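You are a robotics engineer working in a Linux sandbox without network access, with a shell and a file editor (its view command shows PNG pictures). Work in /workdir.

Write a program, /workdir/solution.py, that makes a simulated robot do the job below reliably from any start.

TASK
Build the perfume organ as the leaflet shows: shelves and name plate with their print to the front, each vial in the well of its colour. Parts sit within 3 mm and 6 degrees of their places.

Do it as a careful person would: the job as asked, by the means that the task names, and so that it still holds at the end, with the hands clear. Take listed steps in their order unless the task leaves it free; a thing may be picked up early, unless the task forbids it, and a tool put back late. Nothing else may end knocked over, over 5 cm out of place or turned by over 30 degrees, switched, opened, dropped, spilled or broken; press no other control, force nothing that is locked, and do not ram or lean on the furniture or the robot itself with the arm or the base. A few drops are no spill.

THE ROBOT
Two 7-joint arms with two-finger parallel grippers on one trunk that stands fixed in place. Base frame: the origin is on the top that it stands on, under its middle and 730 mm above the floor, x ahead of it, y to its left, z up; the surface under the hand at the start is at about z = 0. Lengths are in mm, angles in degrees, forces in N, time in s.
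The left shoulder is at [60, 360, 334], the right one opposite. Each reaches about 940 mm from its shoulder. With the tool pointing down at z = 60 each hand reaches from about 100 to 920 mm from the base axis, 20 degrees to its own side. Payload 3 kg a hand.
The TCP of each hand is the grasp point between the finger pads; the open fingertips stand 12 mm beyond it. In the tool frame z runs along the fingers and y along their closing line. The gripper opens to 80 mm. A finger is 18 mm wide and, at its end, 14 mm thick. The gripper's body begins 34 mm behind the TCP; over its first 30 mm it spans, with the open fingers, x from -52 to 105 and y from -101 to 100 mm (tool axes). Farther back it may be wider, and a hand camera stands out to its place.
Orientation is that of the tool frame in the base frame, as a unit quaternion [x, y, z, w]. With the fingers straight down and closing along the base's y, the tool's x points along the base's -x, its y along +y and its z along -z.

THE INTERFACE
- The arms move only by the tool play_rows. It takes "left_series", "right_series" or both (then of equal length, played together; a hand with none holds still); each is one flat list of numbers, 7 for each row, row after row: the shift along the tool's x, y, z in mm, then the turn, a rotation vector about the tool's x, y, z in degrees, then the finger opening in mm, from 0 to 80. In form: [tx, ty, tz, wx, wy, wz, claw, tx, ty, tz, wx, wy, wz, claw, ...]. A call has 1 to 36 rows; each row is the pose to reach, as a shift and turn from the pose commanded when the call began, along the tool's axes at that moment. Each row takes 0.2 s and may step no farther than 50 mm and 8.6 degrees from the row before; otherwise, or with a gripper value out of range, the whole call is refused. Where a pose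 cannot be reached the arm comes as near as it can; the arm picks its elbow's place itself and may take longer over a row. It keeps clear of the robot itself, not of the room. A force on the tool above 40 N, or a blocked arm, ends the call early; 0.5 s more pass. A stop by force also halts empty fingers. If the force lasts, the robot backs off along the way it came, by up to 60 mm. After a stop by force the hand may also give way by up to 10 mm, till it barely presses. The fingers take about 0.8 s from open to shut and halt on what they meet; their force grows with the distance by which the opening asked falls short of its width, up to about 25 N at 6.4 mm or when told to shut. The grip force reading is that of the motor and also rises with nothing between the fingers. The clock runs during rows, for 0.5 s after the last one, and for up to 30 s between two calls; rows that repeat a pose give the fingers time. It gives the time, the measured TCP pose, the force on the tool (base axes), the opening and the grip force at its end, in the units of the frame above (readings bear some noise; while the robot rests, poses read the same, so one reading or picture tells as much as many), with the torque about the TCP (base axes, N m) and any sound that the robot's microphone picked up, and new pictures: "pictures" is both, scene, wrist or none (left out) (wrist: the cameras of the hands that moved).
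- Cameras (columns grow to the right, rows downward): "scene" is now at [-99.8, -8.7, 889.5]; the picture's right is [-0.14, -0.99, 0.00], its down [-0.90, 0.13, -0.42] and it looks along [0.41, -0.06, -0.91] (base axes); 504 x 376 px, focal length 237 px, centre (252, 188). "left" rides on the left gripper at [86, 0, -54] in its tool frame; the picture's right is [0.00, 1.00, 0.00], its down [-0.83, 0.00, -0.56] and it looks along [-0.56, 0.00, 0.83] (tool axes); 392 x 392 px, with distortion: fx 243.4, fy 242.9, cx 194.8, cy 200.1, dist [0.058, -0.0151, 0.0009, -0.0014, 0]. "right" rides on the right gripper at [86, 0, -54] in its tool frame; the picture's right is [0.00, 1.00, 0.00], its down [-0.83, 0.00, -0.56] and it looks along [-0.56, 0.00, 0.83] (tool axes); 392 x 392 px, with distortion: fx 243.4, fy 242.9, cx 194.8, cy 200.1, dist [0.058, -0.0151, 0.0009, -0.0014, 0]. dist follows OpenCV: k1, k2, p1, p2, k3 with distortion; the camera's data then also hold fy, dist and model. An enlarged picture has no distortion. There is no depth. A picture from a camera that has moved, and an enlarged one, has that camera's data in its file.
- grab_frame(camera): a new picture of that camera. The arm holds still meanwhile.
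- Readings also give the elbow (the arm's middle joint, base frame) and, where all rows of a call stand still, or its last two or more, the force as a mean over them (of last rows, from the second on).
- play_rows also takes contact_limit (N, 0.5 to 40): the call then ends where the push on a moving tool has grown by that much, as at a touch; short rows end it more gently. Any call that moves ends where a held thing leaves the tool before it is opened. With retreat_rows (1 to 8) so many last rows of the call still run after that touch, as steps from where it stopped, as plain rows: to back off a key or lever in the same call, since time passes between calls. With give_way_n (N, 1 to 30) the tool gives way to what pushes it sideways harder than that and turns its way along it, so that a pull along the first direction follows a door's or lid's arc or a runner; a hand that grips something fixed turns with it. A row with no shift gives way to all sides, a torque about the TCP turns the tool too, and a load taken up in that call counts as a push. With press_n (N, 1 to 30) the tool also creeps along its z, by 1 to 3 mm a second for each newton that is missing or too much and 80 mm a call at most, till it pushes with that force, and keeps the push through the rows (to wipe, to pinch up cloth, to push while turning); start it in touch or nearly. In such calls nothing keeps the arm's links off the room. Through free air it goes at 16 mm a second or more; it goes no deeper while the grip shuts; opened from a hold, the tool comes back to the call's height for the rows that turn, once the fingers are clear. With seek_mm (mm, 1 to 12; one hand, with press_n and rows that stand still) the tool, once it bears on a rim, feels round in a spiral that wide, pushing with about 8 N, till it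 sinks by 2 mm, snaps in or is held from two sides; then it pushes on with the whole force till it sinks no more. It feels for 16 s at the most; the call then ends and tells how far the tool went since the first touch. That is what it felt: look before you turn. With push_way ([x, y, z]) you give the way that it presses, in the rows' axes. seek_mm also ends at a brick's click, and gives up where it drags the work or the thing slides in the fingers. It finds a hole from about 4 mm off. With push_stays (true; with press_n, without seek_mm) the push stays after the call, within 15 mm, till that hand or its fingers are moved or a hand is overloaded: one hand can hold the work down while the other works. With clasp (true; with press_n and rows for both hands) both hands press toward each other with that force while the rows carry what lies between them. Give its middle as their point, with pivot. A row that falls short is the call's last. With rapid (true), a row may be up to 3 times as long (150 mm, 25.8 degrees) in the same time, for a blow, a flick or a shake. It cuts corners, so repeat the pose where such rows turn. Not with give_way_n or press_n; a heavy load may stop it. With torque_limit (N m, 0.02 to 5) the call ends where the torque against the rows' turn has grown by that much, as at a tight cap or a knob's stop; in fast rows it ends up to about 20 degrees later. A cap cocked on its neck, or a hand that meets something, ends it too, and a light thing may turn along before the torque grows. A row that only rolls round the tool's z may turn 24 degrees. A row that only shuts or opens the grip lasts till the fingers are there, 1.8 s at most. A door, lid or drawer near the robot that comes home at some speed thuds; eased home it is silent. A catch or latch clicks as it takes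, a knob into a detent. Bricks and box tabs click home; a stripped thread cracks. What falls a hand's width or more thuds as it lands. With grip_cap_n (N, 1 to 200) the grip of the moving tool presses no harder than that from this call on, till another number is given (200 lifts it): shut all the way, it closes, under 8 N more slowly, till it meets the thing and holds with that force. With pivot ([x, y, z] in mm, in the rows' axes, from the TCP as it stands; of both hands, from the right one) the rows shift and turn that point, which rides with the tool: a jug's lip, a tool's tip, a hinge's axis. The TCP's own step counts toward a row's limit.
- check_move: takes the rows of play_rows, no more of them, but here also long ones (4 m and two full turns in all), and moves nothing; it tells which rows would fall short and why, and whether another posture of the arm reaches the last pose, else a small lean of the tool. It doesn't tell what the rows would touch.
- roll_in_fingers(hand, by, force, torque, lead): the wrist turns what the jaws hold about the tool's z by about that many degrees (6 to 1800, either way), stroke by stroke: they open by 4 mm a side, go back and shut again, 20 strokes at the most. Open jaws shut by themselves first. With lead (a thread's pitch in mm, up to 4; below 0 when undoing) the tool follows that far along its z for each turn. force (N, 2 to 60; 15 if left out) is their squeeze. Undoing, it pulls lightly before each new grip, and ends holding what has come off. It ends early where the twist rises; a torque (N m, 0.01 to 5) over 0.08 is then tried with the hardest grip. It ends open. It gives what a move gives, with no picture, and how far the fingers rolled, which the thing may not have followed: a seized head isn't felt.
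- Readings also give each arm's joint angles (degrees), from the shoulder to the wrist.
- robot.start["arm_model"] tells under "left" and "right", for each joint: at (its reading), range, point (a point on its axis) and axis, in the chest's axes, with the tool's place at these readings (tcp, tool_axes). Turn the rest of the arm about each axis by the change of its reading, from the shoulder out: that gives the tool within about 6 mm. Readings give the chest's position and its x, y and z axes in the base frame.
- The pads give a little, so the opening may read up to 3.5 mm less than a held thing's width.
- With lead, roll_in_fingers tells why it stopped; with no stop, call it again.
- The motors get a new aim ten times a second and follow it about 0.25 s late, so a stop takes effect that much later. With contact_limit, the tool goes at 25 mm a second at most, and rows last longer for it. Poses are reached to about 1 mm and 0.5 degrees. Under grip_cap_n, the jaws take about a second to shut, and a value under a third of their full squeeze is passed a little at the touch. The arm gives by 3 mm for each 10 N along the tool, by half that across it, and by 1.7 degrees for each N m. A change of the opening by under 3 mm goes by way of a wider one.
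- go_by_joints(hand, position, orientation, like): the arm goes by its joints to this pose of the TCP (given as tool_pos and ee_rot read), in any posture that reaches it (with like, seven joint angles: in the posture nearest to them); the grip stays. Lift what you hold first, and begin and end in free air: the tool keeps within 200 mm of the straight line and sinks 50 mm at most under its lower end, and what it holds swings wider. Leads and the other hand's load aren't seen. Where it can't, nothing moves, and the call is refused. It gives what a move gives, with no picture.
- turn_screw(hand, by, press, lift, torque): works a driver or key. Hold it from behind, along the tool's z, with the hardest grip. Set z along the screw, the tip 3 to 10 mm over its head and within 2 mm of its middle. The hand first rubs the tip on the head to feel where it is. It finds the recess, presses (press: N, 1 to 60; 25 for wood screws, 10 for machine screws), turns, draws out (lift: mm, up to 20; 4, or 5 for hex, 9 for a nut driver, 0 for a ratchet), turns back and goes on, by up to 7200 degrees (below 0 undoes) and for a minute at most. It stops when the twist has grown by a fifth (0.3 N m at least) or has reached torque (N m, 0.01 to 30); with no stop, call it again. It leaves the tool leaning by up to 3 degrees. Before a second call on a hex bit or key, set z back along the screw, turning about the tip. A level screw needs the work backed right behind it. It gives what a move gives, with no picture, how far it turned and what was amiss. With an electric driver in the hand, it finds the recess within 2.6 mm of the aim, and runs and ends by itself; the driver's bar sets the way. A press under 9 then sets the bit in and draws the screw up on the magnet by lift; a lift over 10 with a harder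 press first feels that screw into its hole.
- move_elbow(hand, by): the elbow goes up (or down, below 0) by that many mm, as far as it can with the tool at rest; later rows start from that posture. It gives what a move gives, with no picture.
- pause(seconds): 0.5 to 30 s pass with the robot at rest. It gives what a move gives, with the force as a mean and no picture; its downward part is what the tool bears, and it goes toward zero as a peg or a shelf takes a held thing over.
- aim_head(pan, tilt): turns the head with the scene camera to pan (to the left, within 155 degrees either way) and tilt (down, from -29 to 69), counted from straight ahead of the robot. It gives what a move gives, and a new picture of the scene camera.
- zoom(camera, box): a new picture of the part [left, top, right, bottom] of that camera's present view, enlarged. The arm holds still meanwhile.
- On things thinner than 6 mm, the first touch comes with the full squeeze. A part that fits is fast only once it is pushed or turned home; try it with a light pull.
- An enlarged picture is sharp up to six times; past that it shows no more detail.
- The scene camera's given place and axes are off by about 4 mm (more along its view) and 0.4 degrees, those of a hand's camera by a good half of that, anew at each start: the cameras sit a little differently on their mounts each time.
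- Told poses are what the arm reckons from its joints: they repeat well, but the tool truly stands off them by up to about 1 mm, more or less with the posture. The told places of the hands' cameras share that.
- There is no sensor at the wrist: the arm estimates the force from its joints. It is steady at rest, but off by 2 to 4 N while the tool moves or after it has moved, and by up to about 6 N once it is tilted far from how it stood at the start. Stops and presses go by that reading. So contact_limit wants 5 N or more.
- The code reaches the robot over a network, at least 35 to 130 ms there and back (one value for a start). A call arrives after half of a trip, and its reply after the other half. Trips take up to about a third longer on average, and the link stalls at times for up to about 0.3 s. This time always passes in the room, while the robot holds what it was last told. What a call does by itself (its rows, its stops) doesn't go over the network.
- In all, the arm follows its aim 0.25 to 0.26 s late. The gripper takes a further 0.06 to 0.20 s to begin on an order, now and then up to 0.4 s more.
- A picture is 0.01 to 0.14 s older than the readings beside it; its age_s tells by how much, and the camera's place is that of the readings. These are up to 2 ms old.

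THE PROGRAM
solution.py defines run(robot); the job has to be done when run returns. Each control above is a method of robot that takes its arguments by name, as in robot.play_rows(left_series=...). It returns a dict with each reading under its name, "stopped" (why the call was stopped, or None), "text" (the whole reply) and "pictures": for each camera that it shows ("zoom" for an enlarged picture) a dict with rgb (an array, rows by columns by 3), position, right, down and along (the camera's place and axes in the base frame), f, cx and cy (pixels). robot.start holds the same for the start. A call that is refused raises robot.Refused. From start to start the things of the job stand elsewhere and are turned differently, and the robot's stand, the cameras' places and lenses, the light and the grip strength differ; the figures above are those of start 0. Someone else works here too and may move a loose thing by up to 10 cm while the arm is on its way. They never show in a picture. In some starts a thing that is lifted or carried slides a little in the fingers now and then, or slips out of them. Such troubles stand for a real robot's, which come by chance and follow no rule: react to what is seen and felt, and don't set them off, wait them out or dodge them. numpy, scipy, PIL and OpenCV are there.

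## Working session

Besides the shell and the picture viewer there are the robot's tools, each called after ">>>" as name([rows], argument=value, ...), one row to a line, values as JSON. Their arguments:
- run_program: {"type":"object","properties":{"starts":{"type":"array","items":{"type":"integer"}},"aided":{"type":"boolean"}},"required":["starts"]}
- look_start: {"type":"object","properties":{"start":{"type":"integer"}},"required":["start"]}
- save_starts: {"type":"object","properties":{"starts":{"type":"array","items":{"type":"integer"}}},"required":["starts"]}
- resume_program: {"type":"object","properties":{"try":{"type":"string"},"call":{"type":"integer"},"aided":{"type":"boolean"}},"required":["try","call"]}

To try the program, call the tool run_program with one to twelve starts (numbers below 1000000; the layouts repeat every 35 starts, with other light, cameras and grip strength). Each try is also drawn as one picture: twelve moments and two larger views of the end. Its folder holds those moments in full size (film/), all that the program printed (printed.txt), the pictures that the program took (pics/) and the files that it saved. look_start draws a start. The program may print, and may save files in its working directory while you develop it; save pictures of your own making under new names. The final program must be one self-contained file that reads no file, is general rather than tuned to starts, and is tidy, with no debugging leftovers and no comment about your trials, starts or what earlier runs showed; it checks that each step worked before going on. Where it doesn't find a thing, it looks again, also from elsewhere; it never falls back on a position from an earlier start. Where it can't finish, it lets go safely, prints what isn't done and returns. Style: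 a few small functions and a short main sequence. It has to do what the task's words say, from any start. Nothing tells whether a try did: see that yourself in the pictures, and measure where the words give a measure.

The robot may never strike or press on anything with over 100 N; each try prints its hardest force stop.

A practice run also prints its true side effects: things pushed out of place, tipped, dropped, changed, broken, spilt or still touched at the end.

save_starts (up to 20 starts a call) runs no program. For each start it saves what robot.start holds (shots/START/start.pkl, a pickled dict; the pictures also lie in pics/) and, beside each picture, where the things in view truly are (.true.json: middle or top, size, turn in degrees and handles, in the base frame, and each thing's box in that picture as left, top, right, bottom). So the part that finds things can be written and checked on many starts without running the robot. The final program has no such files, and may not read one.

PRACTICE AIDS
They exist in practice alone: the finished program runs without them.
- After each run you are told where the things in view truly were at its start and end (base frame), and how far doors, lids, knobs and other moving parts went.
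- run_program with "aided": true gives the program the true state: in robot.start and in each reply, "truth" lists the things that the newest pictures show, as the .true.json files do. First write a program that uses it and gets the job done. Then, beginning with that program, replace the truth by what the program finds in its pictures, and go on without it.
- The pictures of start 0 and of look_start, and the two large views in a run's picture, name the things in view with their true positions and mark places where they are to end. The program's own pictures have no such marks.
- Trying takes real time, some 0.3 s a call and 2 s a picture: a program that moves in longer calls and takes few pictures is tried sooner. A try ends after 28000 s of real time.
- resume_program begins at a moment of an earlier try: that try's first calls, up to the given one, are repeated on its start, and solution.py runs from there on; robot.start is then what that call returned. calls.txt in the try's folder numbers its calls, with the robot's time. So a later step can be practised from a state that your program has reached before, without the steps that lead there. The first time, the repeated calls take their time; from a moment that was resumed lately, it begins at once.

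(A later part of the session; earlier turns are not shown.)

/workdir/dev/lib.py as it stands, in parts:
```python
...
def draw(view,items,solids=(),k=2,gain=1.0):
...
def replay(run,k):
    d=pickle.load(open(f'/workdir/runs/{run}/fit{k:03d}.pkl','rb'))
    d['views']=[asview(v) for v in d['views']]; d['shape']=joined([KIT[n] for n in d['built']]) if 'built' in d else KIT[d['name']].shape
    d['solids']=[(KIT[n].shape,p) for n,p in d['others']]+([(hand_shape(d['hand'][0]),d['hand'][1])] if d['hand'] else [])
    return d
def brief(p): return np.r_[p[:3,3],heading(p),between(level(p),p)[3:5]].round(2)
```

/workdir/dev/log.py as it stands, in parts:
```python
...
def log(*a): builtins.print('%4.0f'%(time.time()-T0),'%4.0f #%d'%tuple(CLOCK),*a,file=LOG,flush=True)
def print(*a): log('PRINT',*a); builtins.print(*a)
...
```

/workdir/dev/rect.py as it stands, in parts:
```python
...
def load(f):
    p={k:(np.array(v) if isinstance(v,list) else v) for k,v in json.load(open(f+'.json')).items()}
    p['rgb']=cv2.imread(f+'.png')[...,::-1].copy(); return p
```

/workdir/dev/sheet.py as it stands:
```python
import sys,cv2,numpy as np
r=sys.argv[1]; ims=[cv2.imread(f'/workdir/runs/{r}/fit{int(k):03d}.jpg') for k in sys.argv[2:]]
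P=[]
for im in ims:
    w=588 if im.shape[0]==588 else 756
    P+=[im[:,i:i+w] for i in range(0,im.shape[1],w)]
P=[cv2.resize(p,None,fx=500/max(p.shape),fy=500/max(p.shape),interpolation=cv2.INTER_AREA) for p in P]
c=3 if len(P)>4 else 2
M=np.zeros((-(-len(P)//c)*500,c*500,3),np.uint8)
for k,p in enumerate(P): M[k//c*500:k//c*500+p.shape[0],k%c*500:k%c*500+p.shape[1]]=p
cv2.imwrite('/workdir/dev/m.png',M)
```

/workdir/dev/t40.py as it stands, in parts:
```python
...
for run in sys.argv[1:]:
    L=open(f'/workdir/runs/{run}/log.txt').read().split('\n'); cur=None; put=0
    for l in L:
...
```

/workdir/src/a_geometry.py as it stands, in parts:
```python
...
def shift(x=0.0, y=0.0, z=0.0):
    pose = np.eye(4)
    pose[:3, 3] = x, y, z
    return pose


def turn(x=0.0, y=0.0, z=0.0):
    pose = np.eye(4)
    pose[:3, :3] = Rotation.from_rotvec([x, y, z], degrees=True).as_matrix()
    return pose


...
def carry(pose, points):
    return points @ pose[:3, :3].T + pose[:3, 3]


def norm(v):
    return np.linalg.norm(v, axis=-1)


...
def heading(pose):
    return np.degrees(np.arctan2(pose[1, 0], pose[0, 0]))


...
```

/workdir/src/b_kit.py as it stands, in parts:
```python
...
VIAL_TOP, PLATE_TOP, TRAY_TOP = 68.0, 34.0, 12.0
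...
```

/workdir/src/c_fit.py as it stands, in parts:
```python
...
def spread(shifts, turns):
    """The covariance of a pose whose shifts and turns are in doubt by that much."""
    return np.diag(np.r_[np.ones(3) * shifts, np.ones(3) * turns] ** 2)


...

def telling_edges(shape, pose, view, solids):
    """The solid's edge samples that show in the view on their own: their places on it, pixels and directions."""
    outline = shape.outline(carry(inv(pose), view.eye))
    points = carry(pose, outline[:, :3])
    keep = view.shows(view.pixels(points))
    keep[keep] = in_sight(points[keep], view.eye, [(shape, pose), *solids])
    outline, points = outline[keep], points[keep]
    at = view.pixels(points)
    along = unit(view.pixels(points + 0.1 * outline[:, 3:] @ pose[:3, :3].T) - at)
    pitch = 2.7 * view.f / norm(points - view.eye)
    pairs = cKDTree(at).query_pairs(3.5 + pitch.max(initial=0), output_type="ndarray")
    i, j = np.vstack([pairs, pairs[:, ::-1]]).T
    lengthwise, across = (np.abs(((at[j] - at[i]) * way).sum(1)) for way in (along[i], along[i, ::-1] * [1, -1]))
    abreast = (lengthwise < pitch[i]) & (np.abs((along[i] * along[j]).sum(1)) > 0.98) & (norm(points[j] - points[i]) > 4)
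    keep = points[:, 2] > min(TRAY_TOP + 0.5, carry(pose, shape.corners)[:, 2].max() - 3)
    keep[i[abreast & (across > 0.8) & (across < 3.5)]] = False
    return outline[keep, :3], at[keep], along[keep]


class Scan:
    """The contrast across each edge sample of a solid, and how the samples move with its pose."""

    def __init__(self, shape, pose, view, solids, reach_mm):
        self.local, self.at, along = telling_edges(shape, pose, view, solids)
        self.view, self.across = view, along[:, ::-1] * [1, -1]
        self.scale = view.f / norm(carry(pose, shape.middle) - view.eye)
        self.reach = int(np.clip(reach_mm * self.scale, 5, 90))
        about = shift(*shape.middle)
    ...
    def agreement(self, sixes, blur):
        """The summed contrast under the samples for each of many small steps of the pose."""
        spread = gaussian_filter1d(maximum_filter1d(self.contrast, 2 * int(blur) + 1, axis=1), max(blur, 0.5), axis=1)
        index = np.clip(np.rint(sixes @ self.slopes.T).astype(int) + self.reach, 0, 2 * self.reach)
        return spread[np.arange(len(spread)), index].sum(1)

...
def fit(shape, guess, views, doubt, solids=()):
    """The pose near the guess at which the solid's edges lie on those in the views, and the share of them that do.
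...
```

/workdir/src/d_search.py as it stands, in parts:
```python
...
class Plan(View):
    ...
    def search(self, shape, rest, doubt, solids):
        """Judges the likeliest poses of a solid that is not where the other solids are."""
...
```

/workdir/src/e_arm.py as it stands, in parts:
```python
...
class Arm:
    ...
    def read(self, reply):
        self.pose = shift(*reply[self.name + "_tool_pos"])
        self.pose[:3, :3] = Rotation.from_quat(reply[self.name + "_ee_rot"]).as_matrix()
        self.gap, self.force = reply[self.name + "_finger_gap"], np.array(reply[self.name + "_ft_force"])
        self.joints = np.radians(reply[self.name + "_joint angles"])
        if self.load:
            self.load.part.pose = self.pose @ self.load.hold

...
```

View /workdir/dev/m.png

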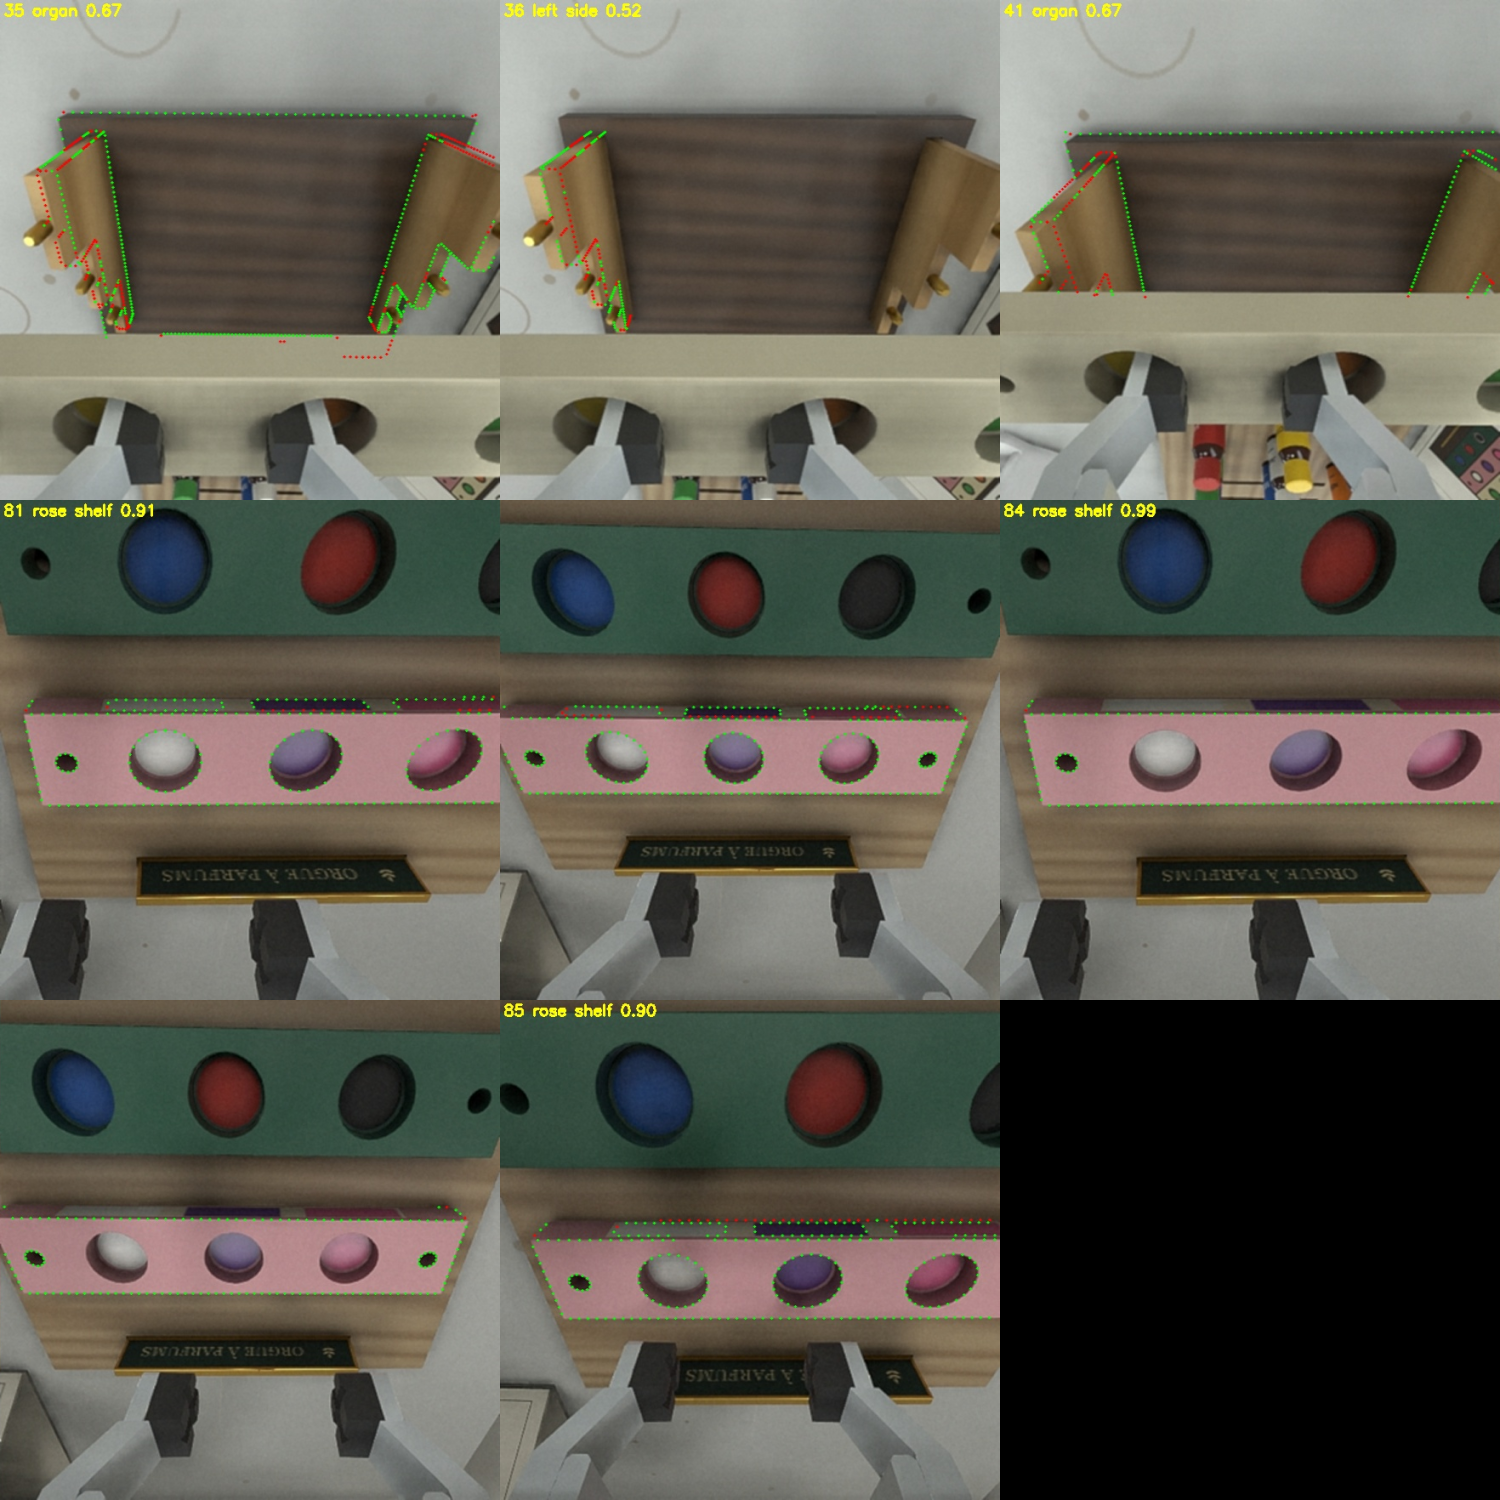

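```bash
cd /workdir; grep -nE "fit [0-9]+ (organ|left side|right side)|survey|NOTE|sits" runs/039_start3/log.txt | cut -c1-170 | head -60; python3 - <<'E'
import pickle,numpy as np
for k in (1,2,3,4,5):
    d=pickle.load(open(f'/workdir/runs/039_start3/plan{k}.pkl','rb'))
    p=d['after']['base'][0]; print(k,p[:3,3].round(1),np.degrees(np.arctan2(p[1,0],p[0,0])).round(1))
E
```

```text
5:  25   20 #15 survey 1
27: 101   64 #30   fit 1 left side 0.89 d [ 3.04 -1.16  0.7  -0.29  0.09  0.43] at [ 351.5 -401.9    4.8  -92.     0.5]
30: 107   68 #36   fit 2 left side 0.93 d [ 0.22  0.65  0.02  0.04 -0.17 -0.05] at [ 352.1 -402.2    4.8  -92.     0.5]
37: 135   82 #44   fit 3 organ 1.00 d [ 2.2  -4.69 -2.09  0.01 -0.03  0.09] at [338.7 -41.8   0.3   1.    0. ]
38: 139   83 #46   fit 4 left side 0.99 d [-0.17 -0.35 -0.37 -0.29  0.07  0.2 ] at [270.9 -21.8  79.7   1.    0.2]
39: 139   83 #46   fit 5 left side 0.97 d [-0.13 -0.49 -0.52 -0.27  0.06  0.23] at [270.9 -22.   79.5   1.    0.2]
40: 140   83 #46   fit 6 left side 0.97 d [-0.14 -0.49 -0.54 -0.21  0.06  0.23] at [270.9 -22.   79.5   1.    0.1]
42: 150   88 #49   fit 7 organ 0.95 d [ 0.02  0.31  0.06 -0.2  -0.04  0.09] at [338.7 -41.5   0.4   1.1   0.2]
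43: 155   90 #51   fit 8 left side 0.98 d [ 0.02 -0.09 -0.06 -0.09 -0.    0.04] at [249.4 -27.8  30.3   1.    0.3]
44: 155   90 #51   fit 9 left side 0.97 d [ 0.   -0.17  0.02 -0.23  0.    0.03] at [249.4 -27.9  30.4   1.    0.4]
45: 155   90 #51   fit 10 left side 0.97 d [ 0.03 -0.26  0.22 -0.47 -0.    0.04] at [249.4 -28.   30.6   1.1   0.7]
55: 197  110 #66   fit 11 left side 0.88 d [ 0.27 -0.48 -0.86 -0.36 -0.1   0.09] at [243.7 -27.7   5.5   1.2   0.4]
56: 197  110 #66   fit 12 left side 0.62 d [ 0.25 -0.34 -3.97 -0.14  0.04  0.14] at [243.7 -27.6  12.4   1.2   0.1]
57: 197  110 #66   sits [ 0.27 -0.48 -0.86 -0.36 -0.1   0.09]
63: 223  129 #77   fit 13 right side 0.92 d [ 2.66 -0.6  -0.46 -0.04  0.21  0.01] at [ 353.8 -355.3    3.8  -92.3    0.2]
66: 229  133 #83   fit 14 right side 0.99 d [ 0.03  0.18 -0.02  0.01  0.05  0.02] at [ 354.  -355.4    3.7  -92.3    0.2]
73: 254  147 #91   fit 15 organ 1.00 d [-1.2  -0.39  0.33 -0.05  0.25 -0.2 ] at [337.6 -41.9   0.7   0.9   0.3]
74: 257  148 #93   fit 16 right side 0.99 d [-0.26  0.13 -0.08 -0.09  0.26 -0.27] at [403.6 -23.8  75.6   0.6   0.3]
75: 258  148 #93   fit 17 right side 0.99 d [-0.26  0.09 -0.06 -0.19  0.25 -0.27] at [403.6 -23.9  75.6   0.6   0.4]
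76: 258  148 #93   fit 18 right side 0.99 d [-0.27  0.05 -0.05 -0.36  0.26 -0.26] at [403.6 -23.9  75.6   0.6   0.5]
78: 267  153 #96   fit 19 organ 1.00 d [ 0.13 -0.12 -0.03 -0.11  0.06  0.04] at [337.7 -42.    0.6   0.9   0.1]
79: 270  155 #98   fit 20 right side 1.00 d [-0.06  0.02 -0.01 -0.06  0.08  0.03] at [426.4 -24.1  30.7   1.1   0.4]
80: 270  155 #98   fit 21 right side 1.00 d [-0.07 -0.02  0.02 -0.16  0.09  0.03] at [426.4 -24.1  30.7   1.1   0.5]
81: 270  155 #98   fit 22 right side 0.99 d [-0.07 -0.06  0.04 -0.25  0.09  0.03] at [426.4 -24.2  30.7   1.1   0.5]
91: 304  175 #113   fit 23 right side 0.93 d [-0.7  -0.   -0.68 -0.02  0.57  0.05] at [431.7 -24.5   6.    1.    0.6]
92: 305  175 #113   fit 24 right side 0.93 d [ -0.69   0.   -10.65  -0.01   0.57   0.05] at [431.7 -24.5   6.    1.    0.6]
93: 305  175 #113   sits [-0.7  -0.   -0.68 -0.02  0.57  0.05]
112: 343  201 #135 NOTE DROP cream shelf [311.4  44.7 143.1  -9.6   3.6]
118: 349  206 #139 survey 2
120: 392  212 #145   NOTE cream shelf [313.8  53.9   9.8 -11.8  21.2] False
139: 457  273 #170   fit 35 organ 0.67 d [ 0.09  2.74 -0.88  0.37 -0.42 -0.22] at [337.7 -39.3  -0.2   0.7   0.6]
140: 457  273 #170   fit 36 left side 0.52 d [-0.54 -0.32 -0.22 -0.28  0.17 -0.81] at [242.  -24.7   5.5  -0.1   0.3]
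141: 457  273 #170   fit 37 right side 0.90 d [-0.01 -1.76 -0.   -0.12  0.19  0.19] at [432.5 -23.9   5.8   0.9   0.2]
146: 468  280 #175   fit 41 organ 0.67 d [0.53 2.12 0.27 0.02 0.1  0.14] at [338.2 -37.1   0.    0.8   0.1]
147: 468  280 #175   fit 42 left side 0.46 d [ 0.43 -0.44  0.02 -0.06 -0.04 -0.11] at [243.4 -23.    6.1   0.7   0.1]
148: 468  280 #175   fit 43 right side 0.56 d [-0.32 -0.26 -0.19 -0.02  0.01  0.06] at [432.7 -20.    5.8   0.9   0. ]
174: 517  315 #198 survey 3
176: 538  318 #204   NOTE cream shelf [485.8 403.9 209.9  54.6   0.3] False
182: 557  335 #209   fit 47 organ 0.67 d [-0.68 -3.14 -0.19 -0.2  -0.11 -0.7 ] at [337.6 -40.3  -0.2   0.1   0.2]
183: 557  335 #209   fit 48 left side 0.55 d [-0.61 -0.21 -0.06 -0.25  0.04 -0.47] at [241.9 -24.7   5.8  -0.3   0.3]
184: 557  335 #209   fit 49 right side 0.91 d [ 0.36 -0.32 -0.62 -0.2   0.09  0.31] at [432.9 -24.4   5.2   0.5   0.2]
189: 568  342 #214   fit 53 organ 0.67 d [ 0.52  2.7  -0.19  0.08  0.19  0.59] at [338.1 -37.6  -0.3   0.7   0.2]
190: 568  342 #214   fit 54 left side 0.40 d [ 0.36 -0.57  0.1  -0.01 -0.02 -0.12] at [243.3 -23.4   5.8   0.6   0. ]
191: 568  342 #214   fit 55 right side 0.72 d [-0.24 -0.2  -0.14 -0.02  0.01  0.04] at [432.7 -20.6   5.5   0.8   0. ]
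217: 613  377 #237 survey 4
219: 633  380 #243   NOTE cream shelf [485.7 403.6 212.4  54.6   0. ] False
222: 655  380 #248   -> left [-28.02  -0.35  18.64  -0.02   0.04  89.89] ('NOTE spot', array([342., 100.,   0.,   0.,   0.]))
249: 709  431 #280   fit 67 organ 0.62 d [-0.47 -1.93  1.38  0.04 -0.43 -0.19] at [337.7 -39.5   1.    0.5   0.4]
250: 709  431 #280   fit 68 left side 0.56 d [-0.63  0.01  0.55 -0.2  -0.11  0.17] at [241.9 -24.4   7.6   0.7   0.2]
251: 709  431 #280   fit 69 right side 0.81 d [-0.14 -1.41 -0.26 -0.02  0.15  0.34] at [432.4 -24.    6.8   0.9   0.2]
256: 722  438 #285   fit 73 organ 0.80 d [ 0.35 -1.92 -0.28 -0.13 -0.11  0.27] at [338.  -41.4   0.8   0.8   0.2]
257: 722  438 #285   fit 74 left side 0.78 d [-0.03 -0.17  0.09 -0.03 -0.02  0.01] at [242.8 -26.9   6.8   0.8   0. ]
258: 722  438 #285   fit 75 right side 0.63 d [-0.08 -0.13 -0.22 -0.12  0.07  0.08] at [432.7 -24.2   6.5   0.9   0.1]
276: 776  470 #305   sits [ 0.62 -0.13 -0.49 -0.12  0.17  0.27]
295: 817  507 #328 survey 5
297: 862  518 #335   NOTE rose shelf [457.9 296.3   9.6 -88.5   1.1] False
316: 918  575 #358 NOTE DROP rose shelf [454.1 260.4 118.6 -82.6   0.1]
322: 924  580 #362 survey 6
324: 965  587 #369   NOTE rose shelf [449.2 231.8   9.8 -74.9   1.6] False
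325: 965  587 #369   NOTE name plate [493.2 272.    5.  -89.3   3.3] False
1 [336.5 -37.1   2.4] 0.9
2 [337.7 -42.    0.6] 0.9
3 [338.2 -37.1   0. ] 0.8
4 [ 3.381e+02 -3.760e+01 -3.000e-01] 0.7
5 [338.  -41.4   0.8] 0.8
```

```bash
cd /workdir; cat dev/lib.py; cat dev/ed.py; ls runs | wc -l; du -sh runs; df -h /workdir | tail -1
```

```text
import glob,pickle,sys,time
for f in sorted(glob.glob('/workdir/src/*.py')): exec(compile(open(f).read(),f,'exec'))
sys.path.insert(0,'/workdir/dev')
from rect import tile
np.set_printoptions(suppress=True,precision=2,linewidth=170)
def draw(view,items,solids=(),k=2,gain=1.0):
    im=cv2.resize(np.clip(view.rgb*gain,0,255).astype(np.uint8),None,fx=k,fy=k,interpolation=cv2.INTER_CUBIC)
    for shape,pose in items:
        s=Scan(shape,pose,view,[x for x in list(items)+list(solids) if x[1] is not pose],0)
        if not len(s.at): continue
        o,c=s.nearest_edges()
        for p,oo,cc in zip(s.at,o,c):
            cv2.circle(im,tuple(np.rint((p*k-.5)*4).astype(int)),4,(0,255,0) if abs(oo)<1.3 and cc>.3 else (255,0,0),-1,cv2.LINE_AA,2)
    return im
NAMES={'cream':'cream','pink':'rose','green':'teal'}
def true_pose(t):
    n=t['name']; h=t['size'][2]
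    return shift(*t['centre'])@turn(z=t['yaw'])@shift(z=-h/2)
def true_shape(t):
    n=t['name']
    if 'base' in n: return base_shape()
    if 'side' in n: return side_shape()
    if 'shelf' in n: return shelf_shape(NAMES[n.split()[0]])
    if 'vial' in n: return vial_shape(n.split()[0])
    if 'plate' in n: return plate_shape()
def asview(d):
    v=View.__new__(View); v.__dict__.update(d); v.rgb=v.rgb.astype(np.float32); return v
def moved(v,C):
    w=asview(dict(v.__dict__)); w.pose=v.pose@C; return w
KIT={p.name:p for p in make_kit()}
def replay(run,k):
    d=pickle.load(open(f'/workdir/runs/{run}/fit{k:03d}.pkl','rb'))
    d['views']=[asview(v) for v in d['views']]; d['shape']=joined([KIT[n] for n in d['built']]) if 'built' in d else KIT[d['name']].shape
    d['solids']=[(KIT[n].shape,p) for n,p in d['others']]+([(hand_shape(d['hand'][0]),d['hand'][1])] if d['hand'] else [])
    return d
def brief(p): return np.r_[p[:3,3],heading(p),between(level(p),p)[3:5]].round(2)
def sub(f,a,b):
    f='/workdir/'+f; s=open(f).read(); assert s.count(a)==1,(f,a,s.count(a)); open(f,'w').write(s.replace(a,b))
def between_marks(f,a,b,new):
    f='/workdir/'+f; s=open(f).read(); i=s.index(a); j=s.index(b,i) if b else len(s); open(f,'w').write(s[:i]+new+s[j:])
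A,B,C,D,E,F,G=('src/'+n+'.py' for n in('a_geometry','b_kit','c_fit','d_search','e_arm','f_parts','g_bench'))
87
6.5G	runs
/dev/vda        252G  7.9G   74G  10% /
```

```bash
cd /workdir/dev; cat > t52.py <<'E'
from lib import *
import os,re
_te=telling_edges
LOW=[False]
src=open('/workdir/src/c_fit.py').read()
i=src.index('def telling_edges'); j=src.index('class Scan')
exec(src[i:j].replace('keep = points[:, 2] > min(TRAY_TOP + 0.5, carry(pose, shape.corners)[:, 2].max() - 3)','keep = (points[:, 2] > min(TRAY_TOP + 0.5, carry(pose, shape.corners)[:, 2].max() - 3)) | LOW[0]'))
for run in sys.argv[1:]:
    R=[]
    for l in open(f'/workdir/runs/{run}/log.txt'):
        m=re.search(r'fit (\d+) organ',l)
        if m:
            d=replay(run,int(m[1])); r=[]
            for low in(False,True):
                LOW[0]=low; p,s=fit(d['shape'],d['guess'],d['views'],d['doubt'],d['solids']); r.append(np.r_[p[:3,3],heading(p),s])
            R.append((int(m[1]),len(d['built']),*r))
    if not R: continue
    O,N=np.array([r[2] for r in R]),np.array([r[3] for r in R])
    mo,mn=np.median(O,0),np.median(N,0)
    print(run,len(R),'old',mo,'rms',np.sqrt(((O-mo)**2).mean(0))[:4],'| new',mn,'rms',np.sqrt(((N-mn)**2).mean(0))[:4],flush=True)
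    for (k,n,o,w) in R:
        if max(norm((o-mo)[:2]),norm((w-mn)[:2]))>1.8: print('    ',k,n,'old',(o-mo)[:4],'%.2f'%o[4],'new',(w-mn)[:4],'%.2f'%w[4])
E
(timeout 550 python3 t52.py 039_start3 039_start12 036_start7 036_start5 036_start15 036_start10 > a.txt 2>&1 &
timeout 550 python3 t52.py 036_start14 036_start0 036_start6 036_start17 036_start18 036_start4 > b.txt 2>&1; wait); cat a.txt b.txt
```

```text
039_start3 14 old [337.72 -41.62   0.34   0.88   0.9 ] rms [0.45 1.9  0.38 0.24] | new [337.72 -41.62   0.34   0.88   0.9 ] rms [0.45 1.9  0.38 0.24]
     35 3 old [ 0.    2.36 -0.58 -0.18] 0.67 new [ 0.    2.36 -0.58 -0.18] 0.67
     41 3 old [ 0.51  4.49 -0.31 -0.04] 0.67 new [ 0.51  4.49 -0.31 -0.04] 0.67
     53 3 old [ 0.38  4.04 -0.69 -0.15] 0.67 new [ 0.38  4.04 -0.69 -0.15] 0.67
     67 3 old [-0.06  2.11  0.69 -0.34] 0.62 new [-0.06  2.11  0.69 -0.34] 0.62
039_start12 8 old [415.54 -27.6    0.04 -84.98   0.94] rms [0.31 0.4  0.29 0.13] | new [415.54 -27.6    0.04 -84.98   0.94] rms [0.31 0.4  0.29 0.13]
Traceback (most recent call last):
  File "/workdir/dev/t52.py", line 10, in <module>
    for l in open(f'/workdir/runs/{run}/log.txt'):
             ~~~~^^^^^^^^^^^^^^^^^^^^^^^^^^^^^^^^
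FileNotFoundError: [Errno 2] No such file or directory: '/workdir/runs/036_start7/log.txt'
036_start14 30 old [399.45   3.46  -0.09 -85.89   0.86] rms [0.82 0.65 0.33 0.45] | new [399.45   3.46  -0.09 -85.89   0.86] rms [0.82 0.65 0.33 0.45]
     3 1 old [-1.97 -0.07  0.03 -1.16] 1.00 new [-1.97 -0.07  0.03 -1.16] 1.00
     17 2 old [-2.04 -0.03  0.62 -1.09] 0.98 new [-2.04 -0.03  0.62 -1.09] 0.98
036_start0 30 old [382.73 -18.25   0.45 -91.54   0.92] rms [0.63 0.29 0.32 0.1 ] | new [382.73 -18.25   0.45 -91.54   0.92] rms [0.63 0.29 0.32 0.1 ]
036_start6 30 old [369.79  13.95   0.1  -82.21   0.91] rms [0.84 0.6  0.54 0.11] | new [369.79  13.95   0.1  -82.21   0.91] rms [0.84 0.6  0.54 0.11]
     82 6 old [ 2.11 -0.3  -0.8  -0.17] 0.88 new [ 2.11 -0.3  -0.8  -0.17] 0.88
036_start17 30 old [300.36 -27.58   0.26  80.65   0.91] rms [0.39 0.63 0.37 0.17] | new [300.36 -27.58   0.26  80.65   0.91] rms [0.39 0.63 0.37 0.17]
036_start18 30 old [302.52 -60.36  -0.02  86.87   0.93] rms [ 9.02 25.69  0.28  1.2 ] | new [302.52 -60.36  -0.02  86.87   0.93] rms [ 9.02 25.69  0.28  1.2 ]
     3 1 old [25.1  70.6   0.23 -3.22] 1.00 new [25.1  70.6   0.23 -3.22] 1.00
     8 1 old [25.18 70.19  0.6  -3.26] 0.99 new [25.18 70.19  0.6  -3.26] 0.99
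     17 2 old [24.22 70.36 -0.3  -3.31] 0.98 new [24.22 70.36 -0.3  -3.31] 0.98
     22 2 old [24.05 70.23 -0.06 -3.3 ] 1.00 new [24.05 70.23 -0.06 -3.3 ] 1.00
036_start4 30 old [380.5   -9.35   0.38 -89.95   0.89] rms [0.48 0.75 0.45 0.14] | new [380.5   -9.35   0.38 -89.95   0.89] rms [0.48 0.75 0.45 0.14]
```

```bash
cd /workdir/dev; ls ../runs | grep 036; sed -i 's/^exec(src\[i:j\]\(.*\))$/import lib; lib.LOW=LOW; exec(src[i:j]\1,lib.__dict__)/' t52.py; sed -n 7p t52.py | cut -c1-100
(timeout 550 python3 t52.py 039_start3 039_start12 036_start5 036_start15 036_start10 036_start8 > a.txt 2>&1 &
timeout 550 python3 t52.py 036_start14 036_start0 036_start6 036_start17 036_start19 036_start4 > b.txt 2>&1; wait); cat a.txt b.txt
```

```text
036_start0
036_start10
036_start11
036_start14
036_start15
036_start17
036_start18
036_start19
036_start4
036_start5
036_start6
036_start8
import lib; lib.LOW=LOW; exec(src[i:j].replace('keep = points[:, 2] > min(TRAY_TOP + 0.5, carry(pose
039_start3 14 old [337.72 -41.62   0.34   0.88   0.9 ] rms [0.45 1.9  0.38 0.24] | new [337.83 -41.91   0.28   0.89   0.88] rms [0.42 1.43 0.35 0.24]
     35 3 old [ 0.    2.36 -0.58 -0.18] 0.67 new [ 0.08  1.99 -0.91 -0.68] 0.67
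     41 3 old [ 0.51  4.49 -0.31 -0.04] 0.67 new [ 0.38  4.76 -0.26 -0.07] 0.64
     53 3 old [ 0.38  4.04 -0.69 -0.15] 0.67 new [ 0.26  0.17 -0.11 -0.06] 0.74
     67 3 old [-0.06  2.11  0.69 -0.34] 0.62 new [ 0.15 -0.03  0.18 -0.1 ] 0.69
039_start12 8 old [415.54 -27.6    0.04 -84.98   0.94] rms [0.31 0.4  0.29 0.13] | new [415.54 -27.59   0.06 -84.98   0.94] rms [0.35 0.41 0.28 0.13]
036_start5 30 old [307.5  -11.12   0.15  95.76   0.88] rms [0.51 0.39 0.44 0.1 ] | new [307.44 -11.12   0.15  95.76   0.89] rms [0.57 0.4  0.41 0.09]
036_start15 30 old [350.72 -14.6    0.52  20.97   0.92] rms [0.57 0.71 0.31 0.14] | new [350.72 -14.6    0.54  20.97   0.92] rms [0.58 0.67 0.33 0.14]
036_start10 30 old [388.27   6.63   0.68 -83.     0.9 ] rms [0.31 0.34 0.33 0.2 ] | new [388.24   6.62   0.66 -83.     0.9 ] rms [0.31 0.34 0.34 0.19]
036_start8 54 old [ 318.02  -22.43    0.23 -166.37    0.87] rms [0.46 0.68 0.53 0.22] | new [ 318.04  -22.44    0.19 -166.36    0.88] rms [0.45 0.68 0.53 0.22]
     316 11 old [-0.28 -2.16 -0.11  0.28] 0.83 new [-0.29 -2.15 -0.07  0.26] 0.83
     326 11 old [-0.41 -1.95  0.13  0.12] 0.84 new [-0.42 -1.94  0.17  0.1 ] 0.84
036_start14 30 old [399.45   3.46  -0.09 -85.89   0.86] rms [0.82 0.65 0.33 0.45] | new [399.45   3.45  -0.11 -85.89   0.86] rms [0.9  0.64 0.3  0.45]
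     3 1 old [-1.97 -0.07  0.03 -1.16] 1.00 new [-2.07 -0.07 -0.04 -1.12] 1.00
     17 2 old [-2.04 -0.03  0.62 -1.09] 0.98 new [-2.16 -0.03  0.51 -1.12] 0.98
     22 2 old [-1.57 -0.25  0.61 -1.12] 1.00 new [-2.04 -0.33  0.19 -1.13] 1.00
036_start0 30 old [382.73 -18.25   0.45 -91.54   0.92] rms [0.63 0.29 0.32 0.1 ] | new [382.75 -18.25   0.45 -91.56   0.92] rms [0.58 0.28 0.37 0.1 ]
036_start6 30 old [369.79  13.95   0.1  -82.21   0.91] rms [0.84 0.6  0.54 0.11] | new [369.78  13.94   0.1  -82.22   0.91] rms [0.91 0.6  0.49 0.11]
     82 6 old [ 2.11 -0.3  -0.8  -0.17] 0.88 new [ 2.12 -0.28 -0.8  -0.16] 0.88
036_start17 30 old [300.36 -27.58   0.26  80.65   0.91] rms [0.39 0.63 0.37 0.17] | new [300.42 -27.56   0.24  80.65   0.91] rms [0.36 0.63 0.36 0.16]
036_start19 30 old [405.22  -8.87   0.31 -92.62   0.9 ] rms [0.61 0.7  0.4  0.18] | new [405.13  -8.88   0.31 -92.62   0.9 ] rms [0.59 0.7  0.41 0.18]
036_start4 30 old [380.5   -9.35   0.38 -89.95   0.89] rms [0.48 0.75 0.45 0.14] | new [380.48  -9.35   0.39 -89.95   0.89] rms [0.46 0.75 0.46 0.15]
```

```bash
cd /workdir/dev; cat > t53.py <<'E'
from lib import *
import lib
LOW=[False]
src=open('/workdir/src/c_fit.py').read()
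i=src.index('def telling_edges'); j=src.index('class Scan')
lib.LOW=LOW; exec(src[i:j].replace('keep = points[:, 2] > min(TRAY_TOP + 0.5, carry(pose, shape.corners)[:, 2].max() - 3)','keep = (points[:, 2] > min(TRAY_TOP + 0.5, carry(pose, shape.corners)[:, 2].max() - 3)) | LOW[0]'),lib.__dict__)
ims=[]
for k in (35,41):
  d=replay('039_start3',k); T=shift(337.7,-42,0.4)@turn(z=.9)
  for low in (False,True):
    LOW[0]=low
    for g,db in((T,spread(.5,.2)),(T,d['doubt']),(d['guess'],d['doubt'])):
        p,s=fit(d['shape'],g,d['views'],db,d['solids']); sc=Scan(d['shape'],p,d['views'][0],d['solids'],3)
        print(k,low,brief(p),'%.2f'%s,len(sc.at),sc.agreement(np.zeros((1,6)),0).round(1))
        if low and db is not d['doubt']: ims.append(draw(d['views'][0],[(d['shape'],p)],d['solids'],2,1.4))
cv2.imwrite('m.png',np.hstack(ims)[...,::-1])
E
python3 t53.py
```

```text
35 False [337.78 -39.53  -0.29   0.68   0.41  -0.3 ] 0.66 583 [372.1]
35 False [337.72 -39.26  -0.24   0.7    0.36  -0.43] 0.67 581 [371.4]
35 False [337.72 -39.26  -0.24   0.7    0.37  -0.42] 0.67 581 [371.4]
35 True [337.97 -41.63   0.06   0.88  -0.17   0.07] 0.66 617 [380.8]
35 True [337.91 -39.92  -0.64   0.21   0.19  -0.12] 0.67 630 [406.4]
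35 True [337.91 -39.92  -0.62   0.21   0.19  -0.12] 0.67 630 [406.5]
41 False [338.13 -41.32   0.25   0.93  -0.06  -0.07] 0.66 247 [134.3]
41 False [338.2  -41.22   0.31   0.93  -0.12   0.  ] 0.68 247 [135.3]
41 False [338.22 -37.13   0.03   0.84   0.02   0.1 ] 0.67 257 [152.3]
41 True [338.14 -41.36   0.26   0.93  -0.07  -0.07] 0.71 294 [174.7]
41 True [338.19 -41.36   0.33   0.92  -0.16  -0.02] 0.72 294 [175.4]
41 True [338.21 -37.15   0.02   0.82   0.02   0.1 ] 0.64 304 [180.3]
```

View /workdir/dev/m.png

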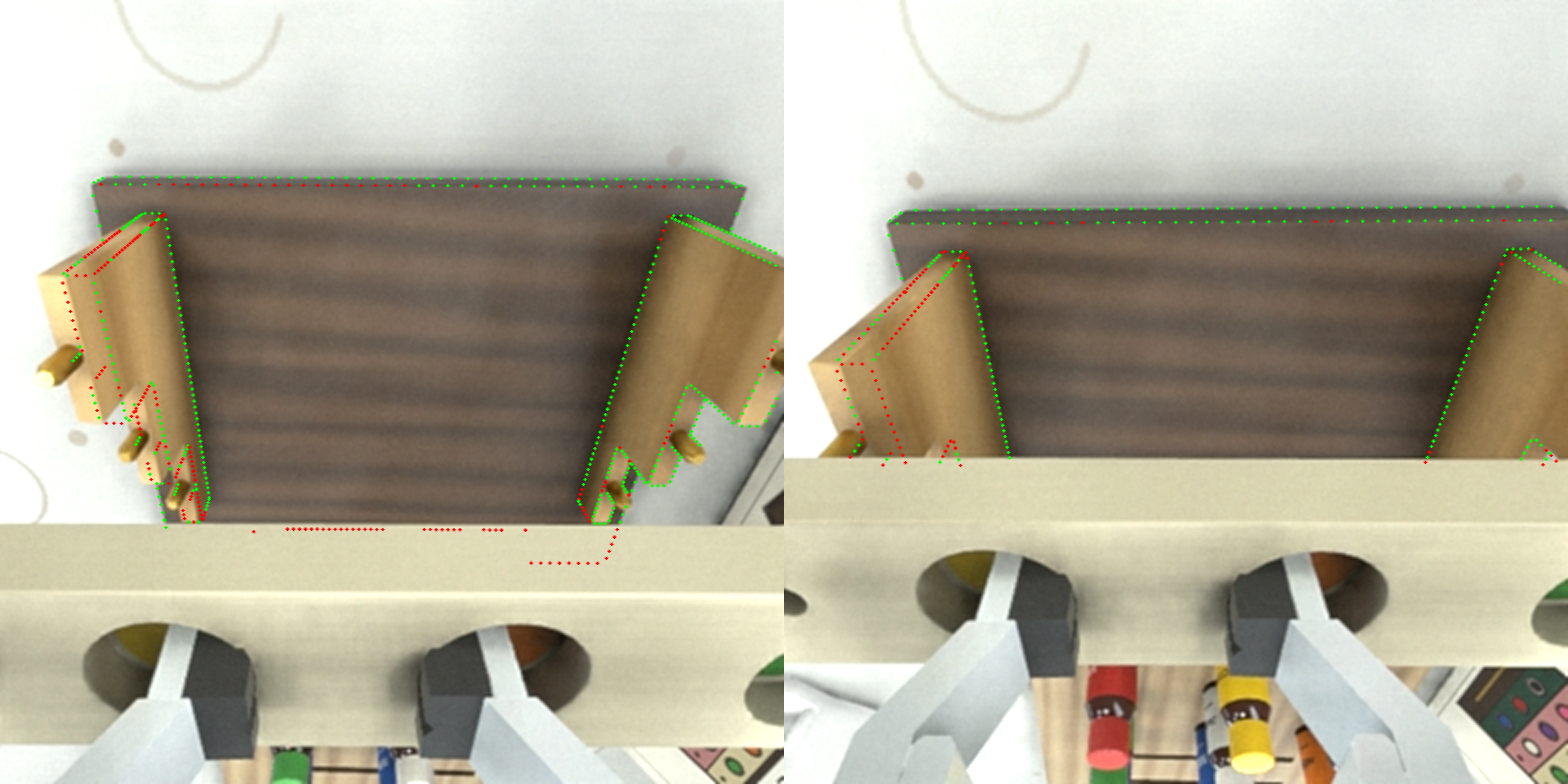

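```bash
cd /workdir; sed -n 255,276p runs/039_start3/log.txt | cut -c1-190; python3 dev/sheet.py 039_start3 68 74 79; grep -nE "fit [0-9]+ (left side|right side)" runs/039_start3/log.txt | tail -8 | cut -c1-150
```

```text
 718  437 #283     l 9 {'contact_limit': 10} [364.6, 16.9, 135.9] gap 26.9 F [-1.8, -2.2, -1.3]  err [ 0.1  1.1 -0.6]  
 722  438 #285   fit 73 organ 0.80 d [ 0.35 -1.92 -0.28 -0.13 -0.11  0.27] at [338.  -41.4   0.8   0.8   0.2]
 722  438 #285   fit 74 left side 0.78 d [-0.03 -0.17  0.09 -0.03 -0.02  0.01] at [242.8 -26.9   6.8   0.8   0. ]
 722  438 #285   fit 75 right side 0.63 d [-0.08 -0.13 -0.22 -0.12  0.07  0.08] at [432.7 -24.2   6.5   0.9   0.1]
 727  440 #287   fit 76 cream shelf 1.00 d [-0.    0.01  0.   -0.04 -0.01 -0.04] at [336.6  16.9 116.8   0.2   0.3]
 727  440 #287   fit 77 cream shelf 1.00 d [-0.   -0.01 -0.   -0.08 -0.01 -0.04] at [336.6  16.9 116.8   0.2   0.4]
 727  440 #287   fit 78 cream shelf 1.00 d [-0.   -0.02 -0.   -0.11 -0.01 -0.04] at [336.6  16.8 116.8   0.2   0.4]
 730  443 #288     l 5 {'contact_limit': 10} [365.6, 18.5, 125.0] gap 26.9 F [-1.3, -0.6, -1.2]  err [ 0.5 -0.2 -0.1]  
 736  446 #289     l 20 {'contact_limit': 5} [365.1, 18.5, 114.8] gap 27.3 F [-1.1, -0.5, 1.4] stopped in row 14 (left hand): touch err [-0.  -0.2  8.2]  
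 739  448 #290     l 5 {'contact_limit': 10} [365.1, 18.8, 125.4] gap 27.3 F [-1.4, -1.0, -2.6]  err [ 0.3 -0.2  0.3]  
 745  451 #291     l 20 {'contact_limit': 5} [364.2, 18.7, 115.4] gap 27.3 F [0.3, -0.9, 0.1] stopped in row 14 (left hand): touch err [-0.6 -0.3  8.8]  
 748  453 #292     l 5 {'contact_limit': 10} [365.1, 18.1, 124.6] gap 27.3 F [0.2, 0.1, -1.4]  err [-0.1  0.1 -0.5]  
 753  456 #293     l 20 {'contact_limit': 5} [364.8, 18.1, 116.6] gap 27.3 F [0.2, -1.0, 0.7] stopped in row 12 (left hand): touch err [-0.4  0.1 10. ]  
 756  457 #294     l 4 {'contact_limit': 10} [366.0, 19.6, 124.8] gap 27.3 F [0.4, -0.8, -2.5]  err [ 0.4  0.2 -0.3]  
 763  462 #295     l 20 {'contact_limit': 5} [366.6, 19.2, 107.4] gap 26.9 F [-0.9, -0.3, 2.1]  err [ 1.  -0.2  0.8]  
 765  463 #296     l 2  [366.4, 19.1, 106.5] gap 40.9 F [-1.2, 0.0, 1.2]  err [ 0.3 -0.2 -0.5]  
 768  465 #297     l 6  [366.1, 19.2, 135.9] gap 40.9 F [-1.4, -1.5, -1.8]  err [-0.   0.2 -0.8]  
 770  466 #299     l 3  [329.5, 18.5, 192.3] gap 40.9 F [-1.0, -1.7, -1.3]  err [-0.6  0.4 -0.7]  
 773  469 #303     l 3  [400.8, 20.0, 193.4] gap 40.9 F [-3.7, -1.4, -1.3]  err [0.7 0.8 0.3]  
 776  470 #305   fit 79 cream shelf 1.00 d [ 0.62 -0.13 -0.49 -0.12  0.17  0.27] at [337.7  18.4  88.1   1.1   0.2]
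 776  470 #305   fit 80 cream shelf 1.00 d [  0.62  -0.12 -14.47  -0.11   0.17   0.26] at [337.7  18.4  88.2   1.1   0.2]
 776  470 #305   sits [ 0.62 -0.13 -0.49 -0.12  0.17  0.27]
345:1034  650 #394   fit 97 left side 0.91 d [ 0.03  0.01 -0.1  -0.04 -0.05 -0.12] at [242.5 -27.9   6.1   0.9   0.1]
346:1034  650 #394   fit 98 right side 0.87 d [ 0.03 -0.17 -0.08  0.02  0.15 -0.05] at [432.5 -24.8   6.1   0.9   0.1]
352:1049  657 #399   fit 103 left side 0.00 d [ 0.  0.  0.  0.  0. -0.] at [242.5 -27.6   6.3   0.9   0. ]
353:1049  657 #399   fit 104 right side 0.89 d [ 0.    0.04 -0.21 -0.01  0.05  0.11] at [432.5 -24.5   6.1   1.    0. ]
412:1232  772 #471   fit 121 left side 0.85 d [-0.11  0.09 -0.02 -0.05  0.05  0.02] at [242.1 -27.7   6.3   0.9   0.1]
413:1232  772 #471   fit 122 right side 0.87 d [ 0.01 -0.02 -0.26  0.03  0.06 -0.02] at [432.2 -24.9   6.1   0.9   0.1]
419:1243  779 #476   fit 127 left side 0.00 d [-0.  0.  0.  0.  0. -0.] at [242.  -28.2   6.4   0.9   0. ]
420:1244  779 #476   fit 128 right side 0.86 d [ 0.04  0.1   0.04 -0.01  0.01  0.  ] at [432.  -25.    6.5   0.9   0. ]
```

```bash
cd /workdir; grep -nE "PRINT|install|hand_over|set_down|route|->|put |pick |survey|NOTE|DROP" runs/039_start12/log.txt | cut -c1-170 | tail -32; cat dev/t47.py; cat dev/fake.py; ls runs/039_start12/*.jpg | grep plan
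```

```text
191: 558  356 #231 survey 3
193: 596  363 #237   NOTE rose shelf [ 390.2  148.1    9.3 -130.9    1.3] False
194: 596  363 #237 install rose shelf
195: 596  363 #237 route rose shelf
196: 615  363 #239   -> left [-28.   0.  19.  -0.   0. -90.] 
203: 628  402 #249 pick left rose shelf
210: 639  414 #257 put left
234: 681  442 #280 install teal shelf
235: 681  442 #280 route teal shelf
237: 691  450 #284   -> right [ 28.   0.  19.  -0.   0. -90.] 
244: 712  464 #295 pick right teal shelf
251: 724  476 #303 put right
253: 729  479 #305 NOTE DROP teal shelf [369.9 -31.3 102.  -85.    0.4]
257: 733  483 #308 PRINT dropped teal shelf
259: 734  484 #309 survey 4
261: 792  492 #315   NOTE teal shelf [302.1 -34.3  24.   90.5  11.5] False
262: 792  492 #315 install teal shelf
263: 792  492 #315 route teal shelf
264: 818  492 #319 PRINT no hand can bring the teal shelf to its place
265: 818  492 #319 survey 5
266: 851  492 #323 install teal shelf
267: 851  492 #323 route teal shelf
268: 877  492 #327 PRINT no hand can bring the teal shelf to its place
269: 877  492 #327 survey 6
270: 909  492 #331 install teal shelf
271: 909  492 #331 route teal shelf
272: 932  492 #335 PRINT no hand can bring the teal shelf to its place
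273: 932  492 #335 survey 7
274: 966  492 #339 install teal shelf
275: 966  492 #339 route teal shelf
276: 992  492 #343 PRINT no hand can bring the teal shelf to its place
277: 992  492 #343 PRINT enough
from syn import *
import fake
b=from_run('038_start18',2,'after'); p=b.by['cream shelf']; print(brief(p.pose))
Lookout.look_down=lambda s:None
why(b,p,p.pose); options(b,p)
verbose()
try: r=b.route(p); print(r[0].name,p.grips.index(r[1]),r[2])
except Trouble as e: print(e)
from lib import *
class Fake:
    def __init__(s,start): s.start=start
    def check_move(s,**k): return dict(text='every row is in reach')
    def aim_head(s,**k): return s.start
start=pickle.load(open('/workdir/shots/0/start.pkl','rb'))
def follow(arm,way,**k):
    for p in way: arm.joints,_=arm.chain.solve(p,arm.joints,6)
    arm.aim=arm.pose=way[-1]
Arm.follow=follow
def play(arm,poses,opening=None,**k):
    if 'contact_limit' in k and k['contact_limit']==25: b.base.pose=shift(*(poses[-1]-arm.aim)[:3,3]*.95)@b.base.pose; out.append(f'push')
    if poses: follow(arm,poses)
Arm.play=play
import os
def bench(s):
    global b
    b=Bench(Fake(start))
    for a in b.arms: b.travel(a,a.rest)
    V=[View(p) for p in pickle.load(open(f'/workdir/runs/010_start{s}/S.pkl','rb'))['survey']]; b.plan=Plan(V)
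    for p,q in zip(b.parts,pickle.load(open(f'/workdir/dev/cache_{s}.pkl','rb'))): p.pose=q
    return b
def from_run(run,k,which='after'):
    global b
    b=Bench(Fake(start))
    for a in b.arms: b.travel(a,a.rest)
    d=pickle.load(open(f'/workdir/runs/{run}/plan{k}.pkl','rb')); b.plan=Plan([asview(v) for v in d['views']])
    for p in b.parts: p.pose,p.done,_=d[which][p.name]
    b.by={p.name:p for p in b.parts}
    return b
def verbose():
    _w=Room.way_to
    def w(self,arm,goal,load=None,lead=(),tail=(),detours=DETOURS[:1]):
        t=time.time(); r=_w(self,arm,goal,load,lead,tail,detours); start=[arm.aim,*lead][-1]
        print(' ok' if r else ' fail',arm.name,load and load.part.grips.index(load.grip),brief(start)[:4],brief(goal)[:4],'%.1fs'%(time.time()-t),r and (len(r),round(arm.chain.ease_along(r,arm.joints))))
        if r is None:
            for h in (0,100,200):
                a,bb=(shift(z=max(0,h+min(start[2,3],goal[2,3])-q[2,3]))@q for q in (start,goal))
                for laps in (0,-1,1):
                    c=arm.chain.arc(a,bb,laps); e=[round(arm.chain.ease_along(x,arm.joints)) for x in ([*lead,*straight(start,a),*c],[*lead,*straight(start,a),*c,*straight(bb,goal),*tail])]
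                    if e[0]>0: print('   ',h,laps,e,self.is_clear(arm,[a],load,[]),''.join(str(int(self.is_clear(arm,[q],load,FIXTURES))) for q in c))
        return r
    Room.way_to=w
def options(b,p):
    here=b.rate(p,p.pose); home=b.rate(p,p.goal)
    print('here',[(a.name[0],p.grips.index(g),round(v)) for (a,g),v in here.items()]); print('home',[(a.name[0],p.grips.index(g),round(v)) for (a,g),v in home.items()])
runs/039_start12/plan1.jpg
runs/039_start12/plan2.jpg
runs/039_start12/plan3.jpg
runs/039_start12/plan4.jpg
runs/039_start12/plan5.jpg
runs/039_start12/plan6.jpg
runs/039_start12/plan7.jpg
```

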